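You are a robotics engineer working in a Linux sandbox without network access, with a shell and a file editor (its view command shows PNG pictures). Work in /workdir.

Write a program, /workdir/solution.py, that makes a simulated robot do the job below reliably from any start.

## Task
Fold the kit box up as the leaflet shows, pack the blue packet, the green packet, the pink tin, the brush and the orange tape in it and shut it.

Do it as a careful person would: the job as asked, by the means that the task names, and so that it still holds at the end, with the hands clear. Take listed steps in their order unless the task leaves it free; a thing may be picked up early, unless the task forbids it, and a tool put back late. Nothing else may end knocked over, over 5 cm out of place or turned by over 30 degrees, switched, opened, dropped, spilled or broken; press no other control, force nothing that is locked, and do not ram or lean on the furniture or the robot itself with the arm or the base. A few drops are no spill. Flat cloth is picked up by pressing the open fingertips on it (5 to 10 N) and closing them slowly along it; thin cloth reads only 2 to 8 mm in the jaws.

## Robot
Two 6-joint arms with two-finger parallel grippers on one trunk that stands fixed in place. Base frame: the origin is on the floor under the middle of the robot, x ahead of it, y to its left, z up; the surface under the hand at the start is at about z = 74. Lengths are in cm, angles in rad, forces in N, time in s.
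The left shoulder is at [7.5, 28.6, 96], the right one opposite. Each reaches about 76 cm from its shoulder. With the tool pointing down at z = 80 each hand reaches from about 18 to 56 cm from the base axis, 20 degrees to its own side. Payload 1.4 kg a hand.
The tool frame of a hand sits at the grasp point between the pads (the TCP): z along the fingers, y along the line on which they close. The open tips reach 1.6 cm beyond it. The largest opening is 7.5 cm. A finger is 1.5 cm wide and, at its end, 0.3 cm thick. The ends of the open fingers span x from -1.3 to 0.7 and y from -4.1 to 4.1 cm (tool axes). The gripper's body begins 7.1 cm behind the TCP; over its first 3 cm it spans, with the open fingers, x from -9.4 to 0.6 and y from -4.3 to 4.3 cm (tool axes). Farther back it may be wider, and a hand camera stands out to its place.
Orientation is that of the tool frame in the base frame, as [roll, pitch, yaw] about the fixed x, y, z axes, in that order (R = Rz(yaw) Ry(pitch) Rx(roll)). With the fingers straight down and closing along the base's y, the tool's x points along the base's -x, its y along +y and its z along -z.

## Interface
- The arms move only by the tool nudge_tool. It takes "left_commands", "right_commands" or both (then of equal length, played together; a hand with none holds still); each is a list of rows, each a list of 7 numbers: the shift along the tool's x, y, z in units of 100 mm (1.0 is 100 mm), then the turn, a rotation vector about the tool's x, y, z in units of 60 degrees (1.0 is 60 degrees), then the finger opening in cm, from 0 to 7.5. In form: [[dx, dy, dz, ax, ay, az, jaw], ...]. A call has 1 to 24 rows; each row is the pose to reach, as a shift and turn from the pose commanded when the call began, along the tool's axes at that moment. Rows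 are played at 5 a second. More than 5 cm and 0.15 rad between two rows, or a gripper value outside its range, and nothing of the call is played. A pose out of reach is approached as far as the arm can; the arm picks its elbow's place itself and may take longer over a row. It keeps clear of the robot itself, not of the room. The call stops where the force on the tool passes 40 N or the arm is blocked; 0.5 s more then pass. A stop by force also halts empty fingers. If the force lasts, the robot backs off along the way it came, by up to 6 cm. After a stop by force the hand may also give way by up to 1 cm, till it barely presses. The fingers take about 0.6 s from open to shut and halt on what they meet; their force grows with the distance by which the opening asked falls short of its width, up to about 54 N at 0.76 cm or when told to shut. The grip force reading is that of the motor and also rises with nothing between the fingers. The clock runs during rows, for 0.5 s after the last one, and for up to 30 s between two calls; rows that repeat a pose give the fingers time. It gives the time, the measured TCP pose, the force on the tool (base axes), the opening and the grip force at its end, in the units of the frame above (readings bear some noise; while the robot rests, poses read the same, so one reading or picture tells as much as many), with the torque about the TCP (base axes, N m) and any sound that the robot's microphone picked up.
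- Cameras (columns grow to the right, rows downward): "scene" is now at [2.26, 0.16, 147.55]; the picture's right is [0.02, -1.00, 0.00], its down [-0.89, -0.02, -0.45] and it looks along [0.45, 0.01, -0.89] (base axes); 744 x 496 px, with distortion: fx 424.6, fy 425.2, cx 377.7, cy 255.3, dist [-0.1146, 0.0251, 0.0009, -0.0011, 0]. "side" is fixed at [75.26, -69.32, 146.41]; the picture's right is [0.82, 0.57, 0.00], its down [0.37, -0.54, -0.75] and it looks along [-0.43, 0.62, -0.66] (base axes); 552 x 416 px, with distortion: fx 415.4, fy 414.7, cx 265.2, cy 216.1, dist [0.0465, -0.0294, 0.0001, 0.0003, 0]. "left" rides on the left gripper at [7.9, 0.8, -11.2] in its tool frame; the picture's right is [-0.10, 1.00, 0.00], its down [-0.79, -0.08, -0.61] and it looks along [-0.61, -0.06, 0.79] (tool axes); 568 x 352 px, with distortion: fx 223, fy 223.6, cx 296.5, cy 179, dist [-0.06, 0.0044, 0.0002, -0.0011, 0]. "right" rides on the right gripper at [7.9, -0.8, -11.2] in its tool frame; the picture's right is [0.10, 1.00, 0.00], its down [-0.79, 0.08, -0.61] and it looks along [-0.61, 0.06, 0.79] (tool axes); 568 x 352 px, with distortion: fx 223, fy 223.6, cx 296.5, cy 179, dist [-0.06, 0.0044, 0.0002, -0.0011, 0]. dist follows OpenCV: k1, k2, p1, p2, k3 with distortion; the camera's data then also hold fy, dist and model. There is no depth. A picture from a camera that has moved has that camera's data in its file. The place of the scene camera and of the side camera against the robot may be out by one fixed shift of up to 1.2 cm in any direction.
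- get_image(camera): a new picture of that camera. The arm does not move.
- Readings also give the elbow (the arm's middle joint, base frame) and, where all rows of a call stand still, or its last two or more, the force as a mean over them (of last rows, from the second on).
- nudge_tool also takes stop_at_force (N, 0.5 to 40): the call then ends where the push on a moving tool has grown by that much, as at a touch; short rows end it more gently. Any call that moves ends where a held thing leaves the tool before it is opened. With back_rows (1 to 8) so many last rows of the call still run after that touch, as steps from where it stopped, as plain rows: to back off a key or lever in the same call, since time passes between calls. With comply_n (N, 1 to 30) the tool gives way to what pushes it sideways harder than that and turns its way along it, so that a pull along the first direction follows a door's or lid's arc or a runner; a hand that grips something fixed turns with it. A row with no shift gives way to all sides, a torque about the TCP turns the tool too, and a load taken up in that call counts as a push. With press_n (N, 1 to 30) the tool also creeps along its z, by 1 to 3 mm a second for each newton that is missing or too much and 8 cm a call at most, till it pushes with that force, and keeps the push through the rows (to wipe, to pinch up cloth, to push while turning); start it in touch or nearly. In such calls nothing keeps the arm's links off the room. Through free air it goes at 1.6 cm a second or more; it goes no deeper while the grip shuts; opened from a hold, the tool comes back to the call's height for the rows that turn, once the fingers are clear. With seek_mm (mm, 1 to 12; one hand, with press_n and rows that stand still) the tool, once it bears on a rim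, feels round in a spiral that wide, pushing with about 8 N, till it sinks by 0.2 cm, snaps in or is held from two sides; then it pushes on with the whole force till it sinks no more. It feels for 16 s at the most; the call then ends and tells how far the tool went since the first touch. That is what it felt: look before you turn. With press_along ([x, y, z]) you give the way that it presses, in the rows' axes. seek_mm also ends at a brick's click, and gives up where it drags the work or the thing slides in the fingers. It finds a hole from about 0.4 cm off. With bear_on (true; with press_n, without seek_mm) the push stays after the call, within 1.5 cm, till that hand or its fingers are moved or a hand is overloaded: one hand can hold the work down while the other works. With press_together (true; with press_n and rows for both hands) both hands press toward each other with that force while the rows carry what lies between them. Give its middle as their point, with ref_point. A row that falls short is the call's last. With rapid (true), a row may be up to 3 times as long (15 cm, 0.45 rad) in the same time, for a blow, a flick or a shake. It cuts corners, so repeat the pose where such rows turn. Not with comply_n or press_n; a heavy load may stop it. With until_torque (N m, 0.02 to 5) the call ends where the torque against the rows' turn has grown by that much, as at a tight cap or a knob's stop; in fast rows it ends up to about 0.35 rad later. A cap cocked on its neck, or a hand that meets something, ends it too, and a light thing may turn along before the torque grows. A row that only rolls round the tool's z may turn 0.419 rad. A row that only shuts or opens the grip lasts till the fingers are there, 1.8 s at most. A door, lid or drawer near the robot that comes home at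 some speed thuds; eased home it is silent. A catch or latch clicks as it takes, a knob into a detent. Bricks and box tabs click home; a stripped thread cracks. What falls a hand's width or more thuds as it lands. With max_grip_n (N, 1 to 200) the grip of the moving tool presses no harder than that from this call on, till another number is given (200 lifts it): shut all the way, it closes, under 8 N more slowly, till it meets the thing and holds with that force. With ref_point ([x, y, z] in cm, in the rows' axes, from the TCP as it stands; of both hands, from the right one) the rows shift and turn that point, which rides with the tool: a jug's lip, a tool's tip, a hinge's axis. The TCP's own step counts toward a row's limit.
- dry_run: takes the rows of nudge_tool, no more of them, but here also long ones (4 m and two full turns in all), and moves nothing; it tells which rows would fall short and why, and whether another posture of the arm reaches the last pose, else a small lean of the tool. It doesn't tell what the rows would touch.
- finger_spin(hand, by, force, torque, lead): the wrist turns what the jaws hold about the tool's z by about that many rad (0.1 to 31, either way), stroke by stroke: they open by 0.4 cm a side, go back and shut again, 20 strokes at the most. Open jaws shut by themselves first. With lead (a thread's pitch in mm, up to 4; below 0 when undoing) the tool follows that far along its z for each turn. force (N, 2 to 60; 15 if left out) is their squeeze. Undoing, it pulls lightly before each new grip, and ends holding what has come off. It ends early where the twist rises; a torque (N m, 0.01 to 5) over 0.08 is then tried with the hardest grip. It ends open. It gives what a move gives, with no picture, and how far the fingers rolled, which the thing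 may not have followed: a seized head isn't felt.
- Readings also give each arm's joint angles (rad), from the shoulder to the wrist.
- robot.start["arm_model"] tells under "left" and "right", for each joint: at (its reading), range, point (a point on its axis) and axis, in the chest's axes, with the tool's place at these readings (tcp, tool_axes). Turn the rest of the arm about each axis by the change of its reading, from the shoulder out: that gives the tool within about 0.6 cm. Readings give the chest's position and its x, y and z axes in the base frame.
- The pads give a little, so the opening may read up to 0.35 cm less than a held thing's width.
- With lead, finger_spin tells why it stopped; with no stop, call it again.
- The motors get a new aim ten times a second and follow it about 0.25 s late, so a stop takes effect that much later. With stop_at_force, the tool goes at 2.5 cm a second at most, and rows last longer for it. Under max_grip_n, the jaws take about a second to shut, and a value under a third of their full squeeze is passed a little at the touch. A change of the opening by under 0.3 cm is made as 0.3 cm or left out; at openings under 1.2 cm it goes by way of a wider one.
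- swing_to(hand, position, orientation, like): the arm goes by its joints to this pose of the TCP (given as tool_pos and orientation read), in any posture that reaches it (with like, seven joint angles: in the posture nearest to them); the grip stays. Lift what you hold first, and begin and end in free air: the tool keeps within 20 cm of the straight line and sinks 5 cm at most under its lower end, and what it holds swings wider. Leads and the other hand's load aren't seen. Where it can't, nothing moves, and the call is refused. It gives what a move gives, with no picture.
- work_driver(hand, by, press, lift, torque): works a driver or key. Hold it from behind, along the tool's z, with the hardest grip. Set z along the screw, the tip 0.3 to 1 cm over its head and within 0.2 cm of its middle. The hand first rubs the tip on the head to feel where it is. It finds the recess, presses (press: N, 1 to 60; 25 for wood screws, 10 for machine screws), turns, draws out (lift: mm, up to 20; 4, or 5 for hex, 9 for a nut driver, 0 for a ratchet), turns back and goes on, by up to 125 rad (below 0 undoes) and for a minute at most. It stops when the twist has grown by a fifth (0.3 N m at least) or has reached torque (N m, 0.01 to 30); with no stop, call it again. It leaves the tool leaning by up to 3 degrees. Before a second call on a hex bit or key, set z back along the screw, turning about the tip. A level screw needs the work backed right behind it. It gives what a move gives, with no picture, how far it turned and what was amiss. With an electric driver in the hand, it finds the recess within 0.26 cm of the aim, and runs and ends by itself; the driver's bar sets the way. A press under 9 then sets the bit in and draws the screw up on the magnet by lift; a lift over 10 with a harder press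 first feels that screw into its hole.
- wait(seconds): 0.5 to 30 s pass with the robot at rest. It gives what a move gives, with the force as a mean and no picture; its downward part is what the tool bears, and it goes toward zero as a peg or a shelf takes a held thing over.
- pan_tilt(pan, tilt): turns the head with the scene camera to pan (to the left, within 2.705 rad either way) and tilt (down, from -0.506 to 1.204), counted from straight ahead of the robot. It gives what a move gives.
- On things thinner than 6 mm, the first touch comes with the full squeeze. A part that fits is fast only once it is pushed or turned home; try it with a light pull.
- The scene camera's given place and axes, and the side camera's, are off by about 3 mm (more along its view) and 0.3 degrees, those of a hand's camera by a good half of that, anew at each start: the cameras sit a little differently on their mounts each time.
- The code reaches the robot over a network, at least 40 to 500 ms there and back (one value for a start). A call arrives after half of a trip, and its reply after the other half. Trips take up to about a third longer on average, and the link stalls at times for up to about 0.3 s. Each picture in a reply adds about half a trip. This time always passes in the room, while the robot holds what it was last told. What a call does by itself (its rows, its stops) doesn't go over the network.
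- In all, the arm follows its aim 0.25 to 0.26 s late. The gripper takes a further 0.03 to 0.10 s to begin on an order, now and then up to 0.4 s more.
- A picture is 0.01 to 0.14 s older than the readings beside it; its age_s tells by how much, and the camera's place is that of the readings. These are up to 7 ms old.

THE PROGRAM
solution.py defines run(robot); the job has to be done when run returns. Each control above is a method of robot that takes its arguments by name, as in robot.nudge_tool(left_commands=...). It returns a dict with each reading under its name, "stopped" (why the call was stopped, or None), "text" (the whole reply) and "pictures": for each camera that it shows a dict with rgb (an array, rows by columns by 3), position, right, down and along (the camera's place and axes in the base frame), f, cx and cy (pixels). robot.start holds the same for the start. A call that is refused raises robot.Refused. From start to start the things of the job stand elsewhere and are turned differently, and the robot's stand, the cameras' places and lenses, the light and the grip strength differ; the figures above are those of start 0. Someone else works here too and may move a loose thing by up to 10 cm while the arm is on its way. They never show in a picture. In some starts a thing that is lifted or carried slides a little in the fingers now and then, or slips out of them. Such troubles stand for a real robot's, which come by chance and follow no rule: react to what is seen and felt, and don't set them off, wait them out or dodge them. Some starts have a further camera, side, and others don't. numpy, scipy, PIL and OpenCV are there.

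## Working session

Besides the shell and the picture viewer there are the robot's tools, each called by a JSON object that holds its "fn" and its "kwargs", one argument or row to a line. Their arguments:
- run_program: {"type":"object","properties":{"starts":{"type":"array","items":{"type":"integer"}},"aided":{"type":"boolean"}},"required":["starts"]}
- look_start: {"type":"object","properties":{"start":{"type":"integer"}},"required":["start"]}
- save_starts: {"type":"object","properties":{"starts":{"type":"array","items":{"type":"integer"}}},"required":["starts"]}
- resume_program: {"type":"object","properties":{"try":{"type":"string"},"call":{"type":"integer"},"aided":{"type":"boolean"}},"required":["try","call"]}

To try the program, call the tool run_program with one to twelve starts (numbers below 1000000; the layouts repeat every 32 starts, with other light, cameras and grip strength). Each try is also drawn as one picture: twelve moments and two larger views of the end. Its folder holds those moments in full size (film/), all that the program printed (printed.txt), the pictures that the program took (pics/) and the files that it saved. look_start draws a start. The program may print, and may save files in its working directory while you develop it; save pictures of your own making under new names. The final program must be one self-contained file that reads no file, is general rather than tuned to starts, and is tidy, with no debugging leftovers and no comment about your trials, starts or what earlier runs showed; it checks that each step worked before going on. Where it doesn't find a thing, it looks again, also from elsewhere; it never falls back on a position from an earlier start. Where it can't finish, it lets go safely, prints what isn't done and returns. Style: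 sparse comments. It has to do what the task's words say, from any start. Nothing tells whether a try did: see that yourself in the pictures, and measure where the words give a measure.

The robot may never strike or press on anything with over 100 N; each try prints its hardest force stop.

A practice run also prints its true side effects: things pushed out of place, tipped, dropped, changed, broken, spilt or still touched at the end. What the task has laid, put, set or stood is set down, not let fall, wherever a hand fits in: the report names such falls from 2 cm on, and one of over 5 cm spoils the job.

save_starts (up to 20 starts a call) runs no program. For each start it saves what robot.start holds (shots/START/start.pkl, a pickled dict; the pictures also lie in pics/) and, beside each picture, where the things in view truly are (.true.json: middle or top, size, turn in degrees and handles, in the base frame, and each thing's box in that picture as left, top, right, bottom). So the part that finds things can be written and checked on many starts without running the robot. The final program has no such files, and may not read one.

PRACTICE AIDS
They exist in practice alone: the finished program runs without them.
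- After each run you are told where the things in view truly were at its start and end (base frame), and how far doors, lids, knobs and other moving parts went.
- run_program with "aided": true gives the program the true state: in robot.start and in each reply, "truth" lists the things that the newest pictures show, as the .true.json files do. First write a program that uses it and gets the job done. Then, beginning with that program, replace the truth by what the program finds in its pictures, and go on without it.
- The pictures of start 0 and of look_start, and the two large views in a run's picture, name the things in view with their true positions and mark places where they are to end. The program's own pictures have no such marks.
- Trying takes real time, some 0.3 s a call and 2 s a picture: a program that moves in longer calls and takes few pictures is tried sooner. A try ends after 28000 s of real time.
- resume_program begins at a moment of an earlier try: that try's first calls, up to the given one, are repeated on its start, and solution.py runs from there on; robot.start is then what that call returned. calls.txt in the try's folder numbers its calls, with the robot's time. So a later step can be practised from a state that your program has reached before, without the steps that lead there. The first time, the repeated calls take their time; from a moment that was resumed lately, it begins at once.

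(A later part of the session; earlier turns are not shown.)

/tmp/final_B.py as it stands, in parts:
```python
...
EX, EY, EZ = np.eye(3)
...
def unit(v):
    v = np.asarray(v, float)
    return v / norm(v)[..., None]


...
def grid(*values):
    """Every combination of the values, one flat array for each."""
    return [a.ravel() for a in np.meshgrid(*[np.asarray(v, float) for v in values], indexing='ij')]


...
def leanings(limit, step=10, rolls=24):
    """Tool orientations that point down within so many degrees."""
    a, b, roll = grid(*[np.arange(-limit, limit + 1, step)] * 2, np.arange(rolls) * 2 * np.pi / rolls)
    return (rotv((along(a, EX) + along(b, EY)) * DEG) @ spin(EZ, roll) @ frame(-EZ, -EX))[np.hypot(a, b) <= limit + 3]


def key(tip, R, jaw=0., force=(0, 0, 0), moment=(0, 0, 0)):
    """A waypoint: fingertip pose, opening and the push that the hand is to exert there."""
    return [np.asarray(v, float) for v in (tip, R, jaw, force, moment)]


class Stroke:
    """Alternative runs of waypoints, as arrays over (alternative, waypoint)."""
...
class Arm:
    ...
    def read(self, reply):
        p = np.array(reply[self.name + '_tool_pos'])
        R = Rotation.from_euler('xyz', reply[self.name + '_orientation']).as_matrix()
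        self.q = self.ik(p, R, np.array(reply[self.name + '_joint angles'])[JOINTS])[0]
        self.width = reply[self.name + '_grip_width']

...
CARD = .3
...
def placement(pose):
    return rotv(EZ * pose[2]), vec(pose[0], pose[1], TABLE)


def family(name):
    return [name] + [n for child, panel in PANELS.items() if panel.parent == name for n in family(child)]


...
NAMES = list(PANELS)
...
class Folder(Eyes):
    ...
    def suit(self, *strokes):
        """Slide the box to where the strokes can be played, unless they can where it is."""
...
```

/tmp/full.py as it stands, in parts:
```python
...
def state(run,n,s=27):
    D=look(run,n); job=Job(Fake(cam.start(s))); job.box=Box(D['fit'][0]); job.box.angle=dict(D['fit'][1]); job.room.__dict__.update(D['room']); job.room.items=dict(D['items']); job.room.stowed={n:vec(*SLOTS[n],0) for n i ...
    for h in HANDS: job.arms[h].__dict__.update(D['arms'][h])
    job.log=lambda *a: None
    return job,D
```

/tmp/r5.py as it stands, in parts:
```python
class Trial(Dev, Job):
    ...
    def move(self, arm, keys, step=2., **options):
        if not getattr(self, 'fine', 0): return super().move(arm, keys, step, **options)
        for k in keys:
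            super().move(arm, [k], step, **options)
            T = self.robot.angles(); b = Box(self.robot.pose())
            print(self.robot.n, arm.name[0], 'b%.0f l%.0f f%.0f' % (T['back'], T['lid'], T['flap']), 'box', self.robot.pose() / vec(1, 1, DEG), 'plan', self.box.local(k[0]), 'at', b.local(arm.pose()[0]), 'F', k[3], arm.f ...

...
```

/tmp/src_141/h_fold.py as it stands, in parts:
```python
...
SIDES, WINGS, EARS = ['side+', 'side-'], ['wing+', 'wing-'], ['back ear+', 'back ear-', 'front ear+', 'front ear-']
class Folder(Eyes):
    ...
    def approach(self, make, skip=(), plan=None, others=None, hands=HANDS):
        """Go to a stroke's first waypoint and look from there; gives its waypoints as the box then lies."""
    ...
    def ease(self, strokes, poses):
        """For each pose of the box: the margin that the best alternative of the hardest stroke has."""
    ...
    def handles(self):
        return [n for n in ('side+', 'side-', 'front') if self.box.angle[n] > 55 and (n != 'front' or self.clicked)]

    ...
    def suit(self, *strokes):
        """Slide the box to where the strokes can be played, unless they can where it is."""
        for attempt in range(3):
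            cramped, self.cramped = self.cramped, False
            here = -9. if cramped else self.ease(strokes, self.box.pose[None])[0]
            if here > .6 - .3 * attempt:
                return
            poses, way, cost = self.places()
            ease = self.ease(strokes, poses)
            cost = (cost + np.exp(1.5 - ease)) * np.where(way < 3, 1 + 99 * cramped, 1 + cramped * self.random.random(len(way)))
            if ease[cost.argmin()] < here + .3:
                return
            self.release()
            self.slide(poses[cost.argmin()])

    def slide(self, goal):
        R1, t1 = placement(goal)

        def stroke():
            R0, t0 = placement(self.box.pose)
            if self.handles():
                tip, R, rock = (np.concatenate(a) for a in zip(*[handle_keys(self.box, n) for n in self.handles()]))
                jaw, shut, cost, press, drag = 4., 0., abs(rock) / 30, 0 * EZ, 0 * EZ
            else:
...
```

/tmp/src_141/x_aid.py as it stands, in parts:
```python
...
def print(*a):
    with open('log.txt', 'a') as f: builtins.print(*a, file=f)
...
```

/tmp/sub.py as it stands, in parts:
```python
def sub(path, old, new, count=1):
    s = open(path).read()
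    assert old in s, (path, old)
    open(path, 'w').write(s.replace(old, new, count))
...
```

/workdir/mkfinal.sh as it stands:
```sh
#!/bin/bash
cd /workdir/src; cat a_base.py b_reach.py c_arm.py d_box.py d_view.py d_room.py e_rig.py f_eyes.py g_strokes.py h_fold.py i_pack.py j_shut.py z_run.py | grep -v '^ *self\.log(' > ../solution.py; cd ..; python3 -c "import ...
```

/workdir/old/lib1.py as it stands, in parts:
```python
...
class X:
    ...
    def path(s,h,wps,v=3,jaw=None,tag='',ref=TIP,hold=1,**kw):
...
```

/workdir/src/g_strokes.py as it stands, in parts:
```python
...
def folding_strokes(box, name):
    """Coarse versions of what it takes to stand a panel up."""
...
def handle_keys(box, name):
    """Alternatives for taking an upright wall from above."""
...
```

View /workdir/v/a.png

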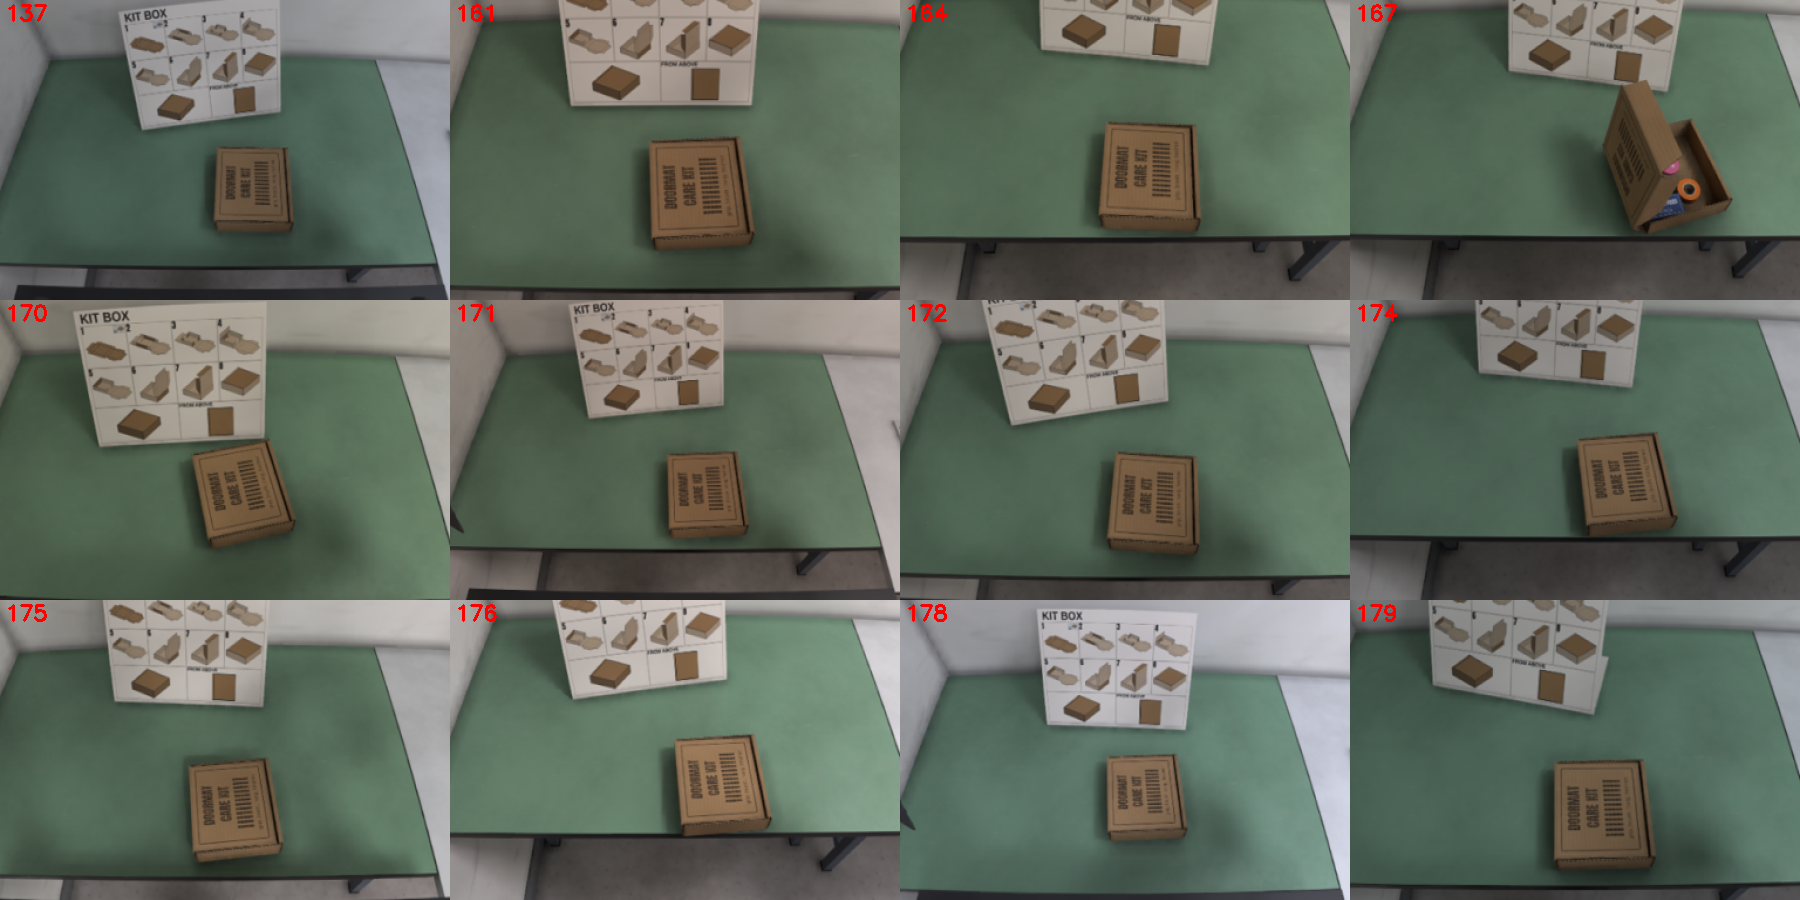

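View /workdir/runs/141_start170/film.png

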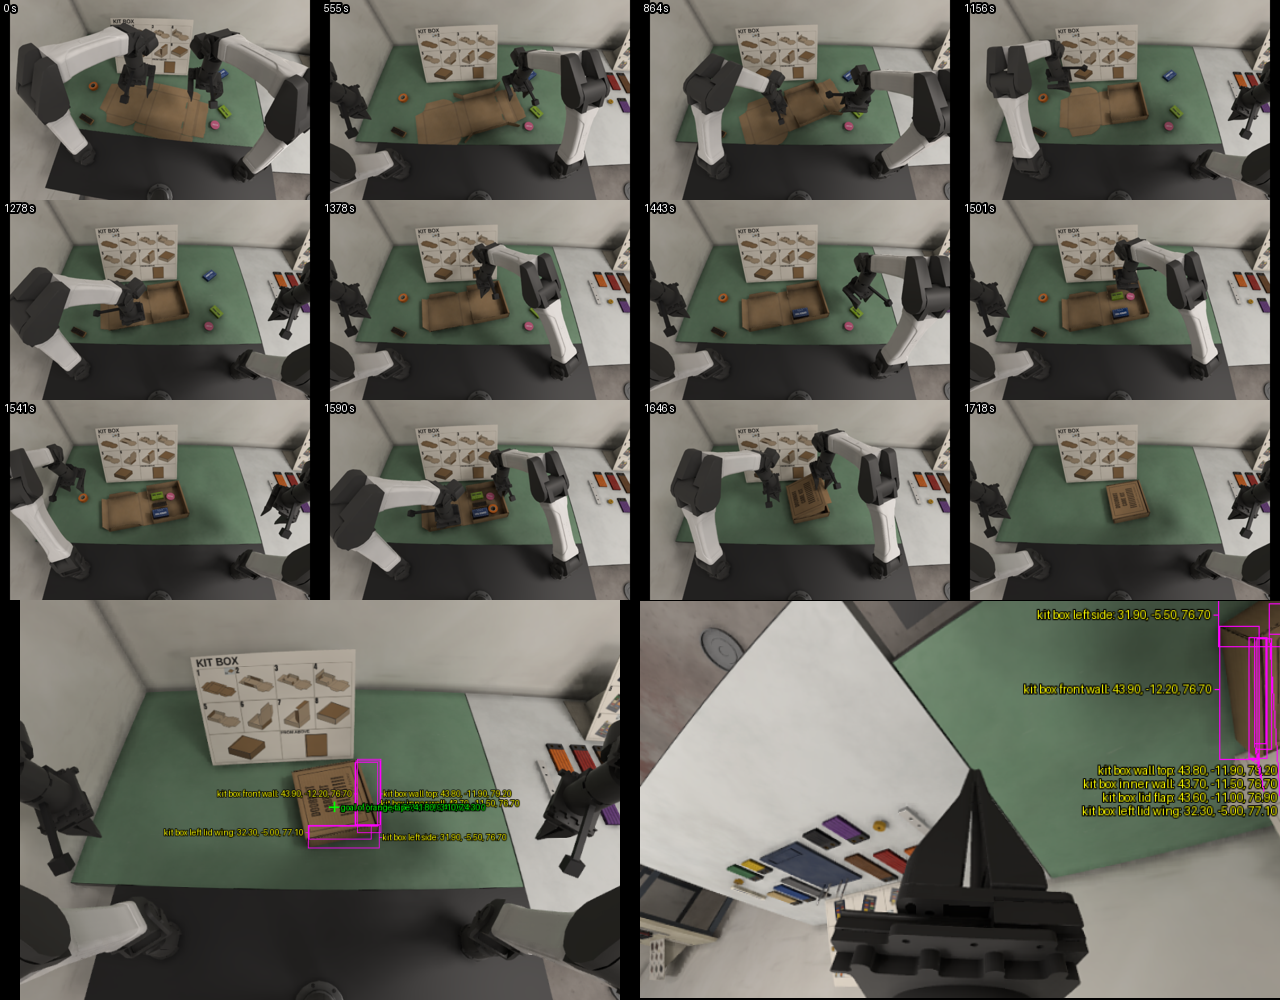

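```bash
cd /workdir; ls -d runs/1[23]*_start{10,42,74,106} 2>/dev/null; for d in $(ls -d runs/1[23]*_start{10,42,74,106} 2>/dev/null | tail -2); do echo $d; head -40 $d/log.txt | cut -c1-150; done; awk '{printf "%s:%s:%s ",$1,$2,substr($4,1,1)}' runs/141_start170/calls.txt | cut -c1-2600; sed -n 135,187p src/h_fold.py; grep -n "def folding_strokes" -A14 src/*.py
```

```text
runs/133_start74
runs/133_start74
42 58s cal None [ 19.5  89.8 -52.5  64.5] [57.3 11.3  3.5] {'blue ': 0.4, 'green': 0.1, 'pink ': 0.3, 'orang': 0.4, 'brush': 0.3} | [34. -0. -9.]   
checkpoint cal call 43
56 89s pinch r m0.1 side+ [42.] | [34. -1. -9.] [-0.1 -0.3 -0.1]  s+ 22/16
69 119s pinch r m0.1 side+ [42.] | [34. -1. -9.] [-0.2 -0.3 -0.6]  s+ 32/30
80 136s roll r m0.6 side+ [151.] | [ 35.  -1. -11.]   s+ 75/74
91 160s slide l m0.0 [34.9 -0.7 -0.2] [40.8 -3.8  0.1] | [41. -4.  5.]   
106 199s pinch r m0.6 side- [37.] | [40. -4.  3.]   s- 5/5
119 227s pinch r m0.6 side- [37.] | [40. -4.  3.]   s- 15/15
132 255s pinch r m0.6 side- [37.] | [40. -4.  3.]   s- 25/25
   rise -0.01 [ 0.1 -0.  -0.1] [-0.9  1.   1.7]
150 290s roll l m0.3 side- [145.] | [40. -5.  2.]   s- 73/74
162 311s flatten r m1.0 side+ | [40. -5.  2.] [-0.3 -0.4 -0.4]  s+ 85/85 fe+ -28/-28 be+ -30/-43
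178 345s flatten l m3.6 side- | [40. -5.  2.]   be+ -30~-31 s- 87/86 fe- -37/-37 be- -37/-37
checkpoint flat call 179
195 386s pinch r m0.6 inner [37.] | [40. -5.  2.] [-0.3 -0.4 -1.2]  top 9/-0 inn 11/13
208 415s pinch r m0.6 inner [37.] | [40. -5.  2.] [-0.3 -0.4 -1.1]  top 16/-0 inn 20/22
218 433s slide r m5.6 [39.8 -5.2  0. ] [41.7 -5.3  0.3] | [42. -6. 17.] [-0.3 -0.3 -1.3]  s- 92/86
228 448s slide r m6.4 [41.6 -5.5  0.3] [39.5 -8.5  0.3] | [40. -9. 16.] [-0.4 -0.3 -0.5]  inn 25/22
243 483s ear l m0.3 back ear+ [150.] | [40. -9. 17.]   be+ 75/77 s- 85/86
256 509s slide l m3.3 [39.9 -8.7  0.3] [37.9  0.3  0. ] | [38.  0.  1.]   
271 541s ear l m2.6 back ear+ [170.] | [38.  0.  1.]   inn 20/22 be+ 85/87
284 572s slide r m3.1 [38.   0.5  0. ] [43.9 -8.7  0.4] | [44. -9. 25.]   
300 612s ear r m2.1 back ear- [170.] | [44. -9. 26.] [-0.2 -0.3 -0.5]  be- 87/88
312 639s slide r m2.1 [44.4 -8.9  0.5] [34.4  0.1  0. ] | [35. -0.  2.]   
329 678s ear r m2.6 front ear+ [170.] | [35. -0.  2.] [-0.2 -0.3 -0.8]  fe+ 91/86
342 708s slide l m2.8 [35.  -0.4  0. ] [38.8 -3.4  0.5] | [39. -4. 26.]   fe+ 86~86
356 738s ear r m2.6 front ear- [170.] | [39. -4. 27.] [-0.3 -0.4 -1. ]  fe- 92/89
checkpoint ears call 357
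369 765s slide r m6.4 [39.6 -3.6  0.5] [39.5 -3.8  0.3] | [39. -4. 19.]   s- 93/87
   rise -0.81 [-0.2  0.2 -0.1] [ 0.4 -0.4 -0.2]
393 814s raise r m0.3 | [39. -4. 19.]   fro 41/46 top 40/0 inn 51/46 fe+ 87/98 s- 88~87
399 tuck [-3.3 -8.8  1. ] 0.82 60.1 f91 t56.6 s179.3
402 stroke 3 1.4 1.33 [-3.4 -8.5  1.1] 22.14 5.5 f90 t51.6 s172.4
403 stroke 4 0 0.84 [-3.3 -8.7  1.1] 22.09 2.8 f91 t57.8 s179.4
404 stroke 24 0 0.84 [-3.4 -8.8  0.9] 22.16 23.5 f90 t59.2 s179.4
405 stroke 27 1.3 1.34 [-3.3 -8.9  0.7] 21.76 26.2 f90 t68.9 s178.3
406 stroke 24 0.5 0.85 [-3.2 -8.8  0.7] 21.52 21.0 f90 t70.2 s180.1
    407 heard: click, click
407 stroke 27 1.3 1.26 [-3.2 -8.8  0.7] 21.89 22.5 f90 t81.7 s179.3
412 851s tucked r m1.4 True | [39. -4. 19.] [-0.2 -0.4 -0.6]  fro 90/90 top 86/82 inn 177/179 fe+ 94/90 fe- 87/90
1:3.0:n 2:6.0:n 3:7.3:p 4:7.6:g 5:8.4:g 6:11.4:n 7:11.7:g 8:12.1:g 9:15.4:n 10:15.7:g 11:16.1:g 12:22.2:n 13:23.4:n 14:23.6:g 15:24.1:g 16:27.6:n 17:27.9:g 18:28.3:g 19:31.4:n 20:31.7:g 21:32.2:g 22:35.0:n 23:35.3:g 24:35.8:g 25:41.2:n 26:44.6:n 27:44.9:g 28:45.3:g 29:48.6:n 30:48.9:g 31:49.3:g 32:53.8:n 33:54.1:g 34:54.5:g 35:57.2:n 36:57.5:g 37:57.9:g 38:61.0:n 39:61.2:g 40:61.7:g 41:64.8:n 42:65.0:g 43:65.5:g 44:68.5:n 45:68.8:g 46:69.2:g 47:71.5:n 48:74.9:n 49:81.2:n 50:87.0:n 51:90.8:n 52:92.2:n 53:94.6:n 54:97.6:n 55:97.9:g 56:98.4:g 57:100.5:n 58:100.8:g 59:101.2:g 60:103.5:n 61:106.9:n 62:109.1:n 63:115.2:n 64:119.1:n 65:120.5:n 66:122.9:n 67:125.9:n 68:126.1:g 69:126.6:g 70:129.3:n 71:129.6:g 72:130.1:g 73:132.4:n 74:134.3:n 75:135.9:n 76:137.5:n 77:141.7:n 78:145.5:n 79:145.8:g 80:146.2:g 81:148.1:n 82:149.9:n 83:152.3:n 84:157.1:n 85:157.4:g 86:158.4:g 87:159.4:g 88:160.4:g 89:161.4:g 90:162.4:g 91:163.5:g 92:164.5:g 93:170.4:n 94:170.7:g 95:171.1:g 96:173.7:n 97:177.4:n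 98:178.6:n 99:181.6:n 100:184.2:n 101:184.4:g 102:184.9:g 103:188.5:n 104:188.8:g 105:189.2:g 106:191.5:n 107:194.7:n 108:201.1:n 109:207.2:n 110:209.9:n 111:211.3:n 112:213.7:n 113:216.4:n 114:216.7:g 115:217.2:g 116:219.3:n 117:219.6:g 118:220.1:g 119:222.4:n 120:225.7:n 121:226.7:s 122:227.9:n 123:229.4:n 124:231.8:n 125:232.8:s 126:238.4:n 127:239.8:n 128:240.1:g 129:245.6:n 130:245.8:g 131:246.3:g 132:248.7:n 133:252.9:n 134:254.1:n 135:256.1:n 136:258.7:n 137:258.9:g 138:259.4:g 139:265.8:n 140:271.4:n 141:272.4:n 142:272.7:g 143:273.1:g 144:275.4:n 145:278.6:n 146:285.4:n 147:291.1:n 148:293.6:n 149:295.0:n 150:297.4:n 151:300.4:n 152:300.7:g 153:301.1:g 154:307.6:n 155:313.0:n 156:313.2:g 157:313.7:g 158:315.8:n 159:317.8:n 160:319.1:n 161:320.5:n 162:321.7:n 163:323.7:n 164:325.3:n 165:327.1:n 166:331.1:n 167:334.6:n 168:334.9:g 169:335.4:g 170:339.3:n 171:339.7:g 172:340.1:g 173:343.6:n 174:348.6:n 175:348.9:g 176:349.3:g 177:351.6:n 178:356.3:n 179:357.5:n 180:359.1:n 181:361.5:n 182:362.5:s 183:363.7:n 184:365.7:n 185:368.1:n 186:369.1:s 187:373.1:n 188:377.4:n 189:377.7:g 190:384.2:n 191:384.5:g 192:385.0:g 193:386.7:n 194:387.0:g 195:387.4:g 196:389.9:n 197:393.9:n 198:395.1:n 199:396.7:n 200:397.8:n 201:400.2:n 202:400.5:g 203:400.9:g 204:404.7:n 205:405.0:g 206:405.4:g 207:408.0:n 208:410.2:n 209:411.7:n 210:412.9:n 211:416.5:n 212:420.7:n 213:420.9:g 214:421.4:g 215:428.0:n 216:432.0:n 217:432.2:g 218:432.7:g 219:436.2:n 220:441.2:n 221:441.5:g 222:441.9:g 223:444.3:n 224:448.4:n 225:452.1:n 226:452.4:g 227:452.9:g 228:458.7:n 229:462.7:n 230:464.9:n 231:465.2
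        self.move(arm, [key(tip + .3 * out, R, arm.jaw, -3 * EZ), key(tip + .9 * out + .5 * EZ, R, jaw)])
        self.move(arm, [key(tip + 2.5 * EZ + out, R, 7.5), key(keys[0][0] + EZ, keys[0][1], 7.5)])
        bent = 'top' if name == 'inner' else name
        self.expect(name, self.box.angle[name] + 1, 4)
        self.expect(bent, self.box.angle[bent] + 11, 9)
        self.look(plan.hand)
        self.log('pinch', plan, name, plan.stroke.top)
        if free_edge(self.box, name)[1] < before + 4:
            self.failures.append(plan)

    def capture(self, arm, keys):
        self.move(arm, keys[:2], step=1.5)
        rise = self.touch(arm, *keys[2][:3]) if keys[2][3].any() else 0.
        self.move(arm, [key(tip + rise * EZ, *rest) for tip, *rest in keys[3:5]], step=.5)
        self.log('rise', None, rise, arm.pose()[0] - arm.planned()[0], arm.felt())
        self.grip(arm, 0)
        self.move(arm, keys[5:6], step=1.)
        if arm.width < .08:
            raise Trouble('the panel is not between the fingers')

    def roll(self, name, plan):
        plan, keys = self.approach(lambda: roll_stroke(self.box, name), family(name), plan)
        self.capture(plan.arm, keys)
        self.move(plan.arm, keys[6:9], step=1.5)
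        self.move(plan.arm, keys[9:])
        self.expect(name, max(self.box.angle[name], sprung(plan.stroke.top[0])))
        self.look(plan.hand)
        self.log('roll', plan, name, plan.stroke.top)

    def flatten(self, name, deep, lead):
        self.suit(flatten_stroke(self.box, name, True))
        plan, keys = self.held(lambda: flatten_stroke(self.box, name, False, deep, lead), family(name), 16, PANELS[name].crease * EY)
        before = self.box.angle[name]
        self.move(plan.arm, keys[:2])
        self.move(plan.arm, keys[2:10], step=1.)
        self.move(plan.arm, keys[10:])
        for each in family(name):
            self.expect(each, *((89, 5) if each == name else (-20, 20)))
        self.look(plan.hand)
        if self.box.angle[name] < min(before + 3, 82):
            self.failures.append(plan)
            self.release()
        self.log('flatten', plan, name)

    def recover(self):
        for attempt in range(3):
            for arm in sorted(self.arms.values(), key=lambda arm: arm.jaw + arm.width, reverse=True):
                self.withdraw(arm)
            try:
                return self.review()
            except self.troubles as trouble:
                print(f'standing back: {trouble}')

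src/g_strokes.py:115:def folding_strokes(box, name):
src/g_strokes.py-116-    """Coarse versions of what it takes to stand a panel up."""
src/g_strokes.py-117-    def at(angle):
src/g_strokes.py-118-        later = Box(box.pose)
src/g_strokes.py-119-        later.angle = {**box.angle, name: max(angle, box.angle[name])}
src/g_strokes.py-120-        return later
src/g_strokes.py-121-    first = [pinch_stroke(box, name, True), roll_stroke(at(24), name, (20, 30))] if box.angle[name] < 45 else []
src/g_strokes.py-122-    return first + [roll_stroke(at(50), name, (16, 36))]
src/g_strokes.py-123-
src/g_strokes.py-124-
src/g_strokes.py-125-def ear_stroke(box, name, coarse=False):
src/g_strokes.py-126-    """Take an ear of an upright side from above and turn it in."""
src/g_strokes.py-127-    panel, start = PANELS[name], box.angle[name]
src/g_strokes.py-128-    outward = np.sign(panel.crease[0]) * EX
src/g_strokes.py-129-    ends = [162 if start > -10 else 100] if coarse else (65, 100, 130, 150, 162, 170)
```

```bash
cd /workdir; cat > /tmp/ed2.py <<'E'
import sys; sys.path.insert(0,'/tmp')
from sub import sub
H='/workdir/src/h_fold.py'
s=open(H).read()
a=s.index("    def slide(self, goal):"); b=s.index("        self.move(plan.arm, keys[:2])\n        if self.handles() and")
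new='''    def sliding(self, goal):
        """The stroke that takes the box to a pose: by a wall if one stands, else by pressing on its floor."""
        (R0, t0), (R1, t1) = placement(self.box.pose), placement(goal)
        if self.handles():
            tip, R, rock = (np.concatenate(a) for a in zip(*[handle_keys(self.box, n) for n in self.handles()]))
            jaw, shut, cost, press, drag = 4., 0., abs(rock) / 30, 0 * EZ, 0 * EZ
        else:
            tools = leanings(20, 20, 8)
            u, v, j = grid((-4, 0, 4), (2, 7), range(len(tools)))
            tip, R = np.c_[u, v, 0 * u + CARD], tools[j.astype(int)]
            jaw = shut = 6.
            cost, press = 30 * abs(R[:, 2, 1]) + abs(u) / 4 + abs(v - 7) / 5, -6 * EZ
            drag = 3.3 * R0.T @ unit(t1 - t0 + 1e-6)
        end, Q = (tip @ R1.T + t1 - t0) @ R0, R0.T @ R1 @ R
        return Stroke([key(tip + 6 * EZ, R, jaw), key(tip, R, jaw), key(tip, R, shut, press + drag), key(end, Q, shut, press + drag),
                       key(end, Q, shut, press), key(end, Q, jaw), key(end + 6 * EZ, Q, jaw)], cost)

    def slide(self, goals):
        """Slide the box to the first of these poses that a hand can take it to."""
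        skip = SIDES + EARS[2:] + family('front') if self.handles() else NAMES
        for goal in goals:
            plan = self.plan(self.sliding(goal), skip)
            if plan.margin >= -.6:
                break
        plan, keys = self.approach(lambda: self.sliding(goal), skip, plan)
'''
open(H,'w').write(s[:a]+new+s[b:])
sub(H,'''            self.slide(poses[cost.argmin()])''','''            self.slide([poses[i] for i in np.argsort(cost)[:30] if ease[i] >= here + .3])''')
E
python3 /tmp/ed2.py; grep -n "self.slide(" src/*.py; cat /tmp/full.py | head -50
```

```text
src/h_fold.py:90:            self.slide([poses[i] for i in np.argsort(cost)[:30] if ease[i] >= here + .3])
import sys,time,pickle; sys.path.insert(0,'/workdir'); sys.path.insert(0,'/tmp')
_t=open('/tmp/ev.py').read().replace("'a_base b_reach c_arm d_box d_view d_room e_rig f_eyes'","'a_base b_reach c_arm d_box d_view d_room e_rig f_eyes g_strokes h_fold i_pack j_shut'").replace('job=Eyes(','job=Job(')
exec(_t)
def state(run,n,s=27):
    D=look(run,n); job=Job(Fake(cam.start(s))); job.box=Box(D['fit'][0]); job.box.angle=dict(D['fit'][1]); job.room.__dict__.update(D['room']); job.room.items=dict(D['items']); job.room.stowed={n:vec(*SLOTS[n],0) for n in job.room.stowed}; job.error,job.spread=D['error'],D['spread']
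    for h in HANDS: job.arms[h].__dict__.update(D['arms'][h])
    job.log=lambda *a: None
    return job,D
```

```bash
cd /workdir; cat > /tmp/t9.py <<'E'
exec(open('/tmp/full.py').read())
np.set_printoptions(precision=2,suppress=True)
class Stop(Exception): pass
for dx,dy in ((0,0),(1,0),(2,1),(3,-1),(-1,0)):
    job,D=state('133_start74',80); job.box.pose=job.box.pose+(dx,dy,0)
    cnt=[0]; S=job.sliding
    def sl(g): cnt[0]+=1; job.g=g; return S(g)
    job.sliding=sl
    def ap(make,skip,plan): print(dx,dy,'tried',cnt[0],'margin %.1f'%plan.margin,job.box.pose,job.g); raise Stop
    job.approach=ap; job.release=lambda:None
    t=time.time()
    try: job.suit(*folding_strokes(job.box,'side-')); print('no slide')
    except Stop: pass
    print('%.1fs'%(time.time()-t))
E
python3 /tmp/t9.py
```

```text
0 0 tried 1 margin 0.3 [34.82 -0.79 -0.19] [38.82 -0.79  0.23]
0.3s
1 0 tried 1 margin -0.3 [35.82 -0.79 -0.19] [41.82 -0.79  0.09]
0.3s
2 1 tried 1 margin 0.1 [36.82  0.21 -0.19] [40.82 -2.79  0.09]
0.5s
no slide
0.0s
-1 0 tried 1 margin -0.3 [33.82 -0.79 -0.19] [41.82 -0.79  0.09]
0.3s
```

```bash
cd /workdir; sed -i 's/job.box.pose=job.box.pose+(dx,dy,0)/job.box.pose=job.box.pose+(dx,dy,0); job.room.leaflet=job.room.leaflet-vec(1.6,0,0)/' /tmp/t9.py; python3 /tmp/t9.py; ./mkfinal.sh; python3 /tmp/lint.py | head -4; sed -n '/^LID_STATES/,$p' solution.py
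```

```text
0 0 tried 1 margin 0.3 [34.82 -0.79 -0.19] [38.82 -0.79  0.23]
0.3s
1 0 tried 1 margin -0.6 [35.82 -0.79 -0.19] [39.82 -0.79  0.23]
0.3s
2 1 tried 2 margin 0.1 [36.82  0.21 -0.19] [40.82 -2.79  0.23]
0.5s
no slide
0.0s
-1 0 tried 1 margin 1.1 [33.82 -0.79 -0.19] [39.82 -0.79  0.23]
0.2s
spot unused {'k'}
seat unused {'rocking'}
long lines []
comments:
LID_STATES = [dict(back=50, lid=56, flap=65), dict(back=88, lid=68, flap=50), dict(back=88, lid=93, flap=85)]    # sprung back, ajar, shut


class Job(Packer):
    """Raises the lid and shuts it, its flap tucked in behind the front wall."""

    def slope(self):
        return self.box.angle['back'] + self.box.angle['lid']

    def lift_lid(self, clasp, hand):
        plan = self.plan(lift_stroke(self.box), family('back'), clasp.arm.balls(), [hand])
        plan, keys = self.bring(plan, lambda: lift_stroke(self.box))
        self.move(plan.arm, keys[:2])
        if self.grip(plan.arm, 0, 10, hold=4) < .08:
            raise Trouble('missed the wing')
        self.move(plan.arm, keys[2:8])
        self.move(plan.arm, keys[8:], max_grip_n=200)
        self.expect('back', self.box.angle['back'] + 9, 9)
        self.expect('lid', self.box.angle['lid'] + 4, 6)
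        self.look(hand)

    def raise_lid(self):
        lid, wall, ajar = family('back'), family('front') + EARS[2:], Box(self.box.pose)
        ajar.angle.update(back=max(15., self.box.angle['back']), lid=self.box.angle['lid'])
        self.suit(lift_stroke(self.box), push_stroke(ajar), clasp_stroke())
        push, clasp = self.partners(lambda: push_stroke(ajar), lid, clasp_stroke, wall, True)
        clasp, holding = self.approach(clasp_stroke, wall, clasp, push.balls()[:1], [clasp.hand])
        self.move(clasp.arm, holding[:2])
        if self.grip(clasp.arm, 0, 14, hold=4) < .08:
            raise Trouble('missed the front wall')
        self.move(clasp.arm, holding[2:4])
        for attempt in range(3):
            if lid_end(self.box)[2] < 3.5:
                self.lift_lid(clasp, push.hand)
        if lid_end(self.box)[2] < 3:
            raise Trouble('the lid lies flat')
        push, keys = self.bring(self.plan(push_stroke(self.box), lid, clasp.balls(), [push.hand], True), lambda: push_stroke(self.box))
        holding = self.again(clasp, clasp_stroke())
        self.rivals = LID_STATES
        self.move(push.arm, keys[:3])
        self.move(push.arm, keys[3:9])
        self.move(clasp.arm, holding[2:3])
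        self.move(clasp.arm, [key(holding[2][0] + .6 * placement(self.box.pose)[0][:, 1], holding[2][1], 2.1), holding[8]], step=1.)
        self.move(push.arm, keys[9:10])
        self.move(clasp.arm, holding[10:])
        self.move(push.arm, keys[10:11])
        self.expect('back', 89, 2)
        self.expect('lid', 57, 6)
        self.take_over(clasp.arm, push.arm, keys[11:])

    def shove_lid(self):
        self.suit(shove_stroke(self.box), stop_stroke())
        shove, stop = self.partners(lambda: shove_stroke(self.box), family('back'), stop_stroke, NAMES)
        stop, stopping = self.approach(stop_stroke, NAMES, stop, shove.balls(), [stop.hand])
        self.move(stop.arm, stopping[:4], step=1.)
        shove = self.plan(shove_stroke(self.box), family('back'), stop.balls(), [shove.hand])
        shove, keys = self.bring(shove, lambda: shove_stroke(self.box))
        self.move(shove.arm, keys[:-1], step=1.)
        self.move(stop.arm, stopping[4:])
        self.expect('back', 82, 5)
        self.expect('lid', 69, 6)
        self.take_over(stop.arm, shove.arm, keys[-1:])

    def take_over(self, arm, other, away):
        self.room.items = {}
        self.look(arm.name)
        if self.slope() < 130:
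            raise Trouble('the lid has fallen back')
        self.cap(arm, other, away)

    def tuck_flap(self, arm, keys):
        """Bend the flap in and press on the lid; gives whether that went down."""
        bias = np.zeros(3)
        for waypoint in keys[3:8]:
            bias = self.settle(arm, waypoint, bias, vec(3, 3, 1))
        self.move(arm, keys[8:11], step=1.)
        return arm.pose()[0][2] < keys[10][0][2] + 1.2

    def cap(self, arm, other, away=()):
        start, flap, v = self.slope() - 88, self.box.angle['flap'], placement(self.box.pose)[0][:, 1]

        def make():
            return cap_stroke(start, flap)

        there = other.balls()
        cap = self.choose(make().moved(*placement(self.box.pose)), None, [there] * 3 + [there + 99] * 9, [arm.name], True)
        self.last = cap
        self.travel(arm, cap.keys[0])
        self.move(arm, cap.keys[1:3], step=1.)
        if away:
            self.move(other, away)
        prop = self.plan(prop_stroke(), NAMES, cap.balls(), [other.name])
        self.travel(other, prop.keys[0])
        self.expect('lid', max(start + 2, 64), 3)
        self.glance(other.name)
        propping = self.again(prop, prop_stroke())
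        self.move(other, propping[:4], step=1.)
        self.box.pose[:2] += (self.box.local(other.pose()[0])[1] - 9.7) * v[:2]
        for inward in (0, .7, 1.4, 2.):
            keys = self.again(cap, make().moved(np.eye(3), inward * EY))
            if self.tuck_flap(arm, keys):
                break
        self.move(arm, keys[11:])
        self.move(other, propping[4:])
        self.expect('back', 87, 4)
        self.expect('lid', 92, 15)
        self.expect('flap', 85, 20)
        self.review()

    def shut(self, enough=172):
        def step():
            self.release()
            if self.slope() < 130:
                if self.box.angle['lid'] > 40:
                    return self.shove_lid()
                if self.failures:
                    self.press_home()
                return self.raise_lid()
            cap = cap_stroke(self.slope() - 88, self.box.angle['flap'])
            self.suit(cap, prop_stroke())
            plan = self.plan(cap)
            self.park(self.arms[OTHER[plan.hand]], plan.balls())
            self.cap(plan.arm, self.arms[OTHER[plan.hand]])
        self.persist('shutting the lid', lambda: self.slope() > enough, step, 6, ['back', 'lid', 'flap'])

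    def leave(self):
        for again in range(3):
            try:
                for arm in self.arms.values():
                    self.withdraw(arm)
                return self.stand_back()
            except self.troubles as trouble:
                print(f'standing back: {trouble}')

    def finish(self):
        self.shut()
        self.attempt('pressing the tabs home', self.press_home)
        self.doubt.update(back=WIDE, lid=WIDE)
        self.attempt('looking the box over', self.review)
        self.shut(170)


def run(robot):
    job = Job(robot)
    steps = {'finding the blank': job.find_blank, 'checking the hands against the cameras': job.calibrate,
             'standing the sides up': job.fold_sides, 'turning the ears in': job.fold_ears,
             'rolling the front wall over': job.fold_front, "folding the lid's wings and flap": job.fold_lid,
             'packing': job.pack_all, 'shutting the lid': job.finish}
    try:
        for what, step in list(steps.items()):
            step()
            del steps[what]
        print('The box is folded, packed and shut.')
    except Exception as trouble:
        print(f'Stopped: {trouble}. Not done: {"; ".join(steps)}.')
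    finally:
        job.leave()
```

```bash
cd /workdir; python3 - <<'E'
import sys; sys.path.insert(0,'/tmp')
from sub import sub
sub('/workdir/src/j_shut.py',"if self.box.angle['lid'] > 40:","if min(self.box.angle['back'], self.box.angle['lid']) > 40:")
E
./mkfinal.sh; grep -n "def spot(" -A42 solution.py; grep -n "rocking" -B6 -A8 solution.py | head -50; cp solution.py /tmp/final_C.py
```

```text
744:    def spot(self, view, box, random):
745-        """The poses of the items that a view shows well enough, on the table or on the card."""
746-        found = {}
747-        for name, signs in self.evidence(view, box).items():
748-            height = ITEMS[name][2]
749-            points = np.array([[girth(name, grow) + z * EZ for z in (1.8 - height, 1.8)] for grow in (-1, -.45, .45, .9)])
750-
751-            def marks(poses):
752-                seen = pick(signs, charted(view, placed(points.reshape(-1, 3), poses))).reshape(-1, *points.shape[:-1]).min(2)
753-                return seen[:, :2].mean((1, 2)), -seen[:, 2:].mean((1, 2))
754-
755-            peaks, crowd = smooth(signs, 4) - smooth(signs, 12) / 2, []
756-            for k in range(4):
757-                i, j = np.unravel_index(peaks.argmax(), peaks.shape)
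758-                crowd.append(CHART[i, j] + random.normal(size=(60, 3)) * vec(.8, .8, 3))
759-                peaks[max(i - 16, 0):i + 16, max(j - 16, 0):j + 16] = -9
760-            pose = search(lambda poses: np.average(marks(poses), 0, (3, 2)), np.vstack(crowd), vec(.5, .5, .15), random, 8)[0]
761-            inside, outside = marks(pose[None])
762-            if inside > .12 and outside > .35 and inside + outside > 1.05:
763-                found[name] = pose
764-        return found
765-
766-    def gap(self, balls):
767-        """The gap between covered arms and the leaflet or the wall beside the table."""
768-        gaps = self.left - 2 - balls[..., 1]
769-        if self.leaflet is not None:
770-            R, t = placement(self.leaflet)
771-            x, y, z = np.moveaxis((balls - t) @ R, -1, 0)
772-            beyond = np.stack([z * np.cos(SLOPE) - x * np.sin(SLOPE), abs(y) - SHEET[0] / 2, z - SHEET[1]], -1)
773-            gaps = np.minimum(gaps, norm(beyond.clip(0)) + np.minimum(beyond.max(-1), 0))
774-        return (gaps - RADII).min(-1) - .5
775-
776-    def footing(self, tip, R, jaw, force):
777-        """How well the table bears fingertips that press down, or feel their way along it."""
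778-        inside = tip[..., 0] - self.near - 1.5 - abs(R[..., 0, 1]) * jaw / 2
779-        return np.where((force[..., 2] < -2.5) & (tip[..., 2] < TABLE + 2.5), 2 * inside, 9).min(-1)
780-
781-    def rim_gap(self, points):
782-        """How far points are inside the table's edges and in front of the leaflet."""
783-        R, t = placement(self.leaflet)
784-        (x, y, _), (ahead, aside, _) = np.moveaxis(points, -1, 0), np.moveaxis((points - t) @ R, -1, 0)
785-        return np.minimum.reduce([x - self.near, self.left - y, y - self.right, np.maximum(-ahead, abs(aside) - SHEET[0] / 2)])
786-
1929-            self.expect(name, *((latched, 3) if self.clicked else (loose, 15)))
1930-        self.look(plan.hand)
1931-
1932-    def seat(self, arm, upright, foot, heeled):
1933-        """Rock the squeezed wall till its tabs slide over the floor; then bear on it with the gripper's body and work the jaws."""
1934-        u, heel, tip = placement(self.box.pose)[0][:, 0], heeled @ vec(-8.5, 0, -8), arm.pose()[0]
1935:        for rocking in range(7):
1936-            if 1 < arm.width < 4 and not self.clicked:
1937-                self.move(arm, [key(tip, upright, 0, up * EZ, moment * u) for moment, up in ((110, 3), (-90, -5), (0, 0))], step=.5, may_slip=4)
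1938-        if self.clicked or not .5 < arm.width < 1.3:
1939-            return
1940-        self.grip(arm, 1.4, may_slip=4)
1941-        tip = vec(*arm.pose()[0][:2], foot[2] + 1)
1942-        self.move(arm, [key(tip, upright, 1.4), key(tip, heeled, 1.4)], step=1., may_slip=4)
1943-        for force, jaw in [(3, 1.4), (4, 0), (24, 0)] + [(27, 1.3), (24, .5)] * 3 + [(27, 1.5), (8, 0), (25, 0), (28, 1.2)] * 2:
```

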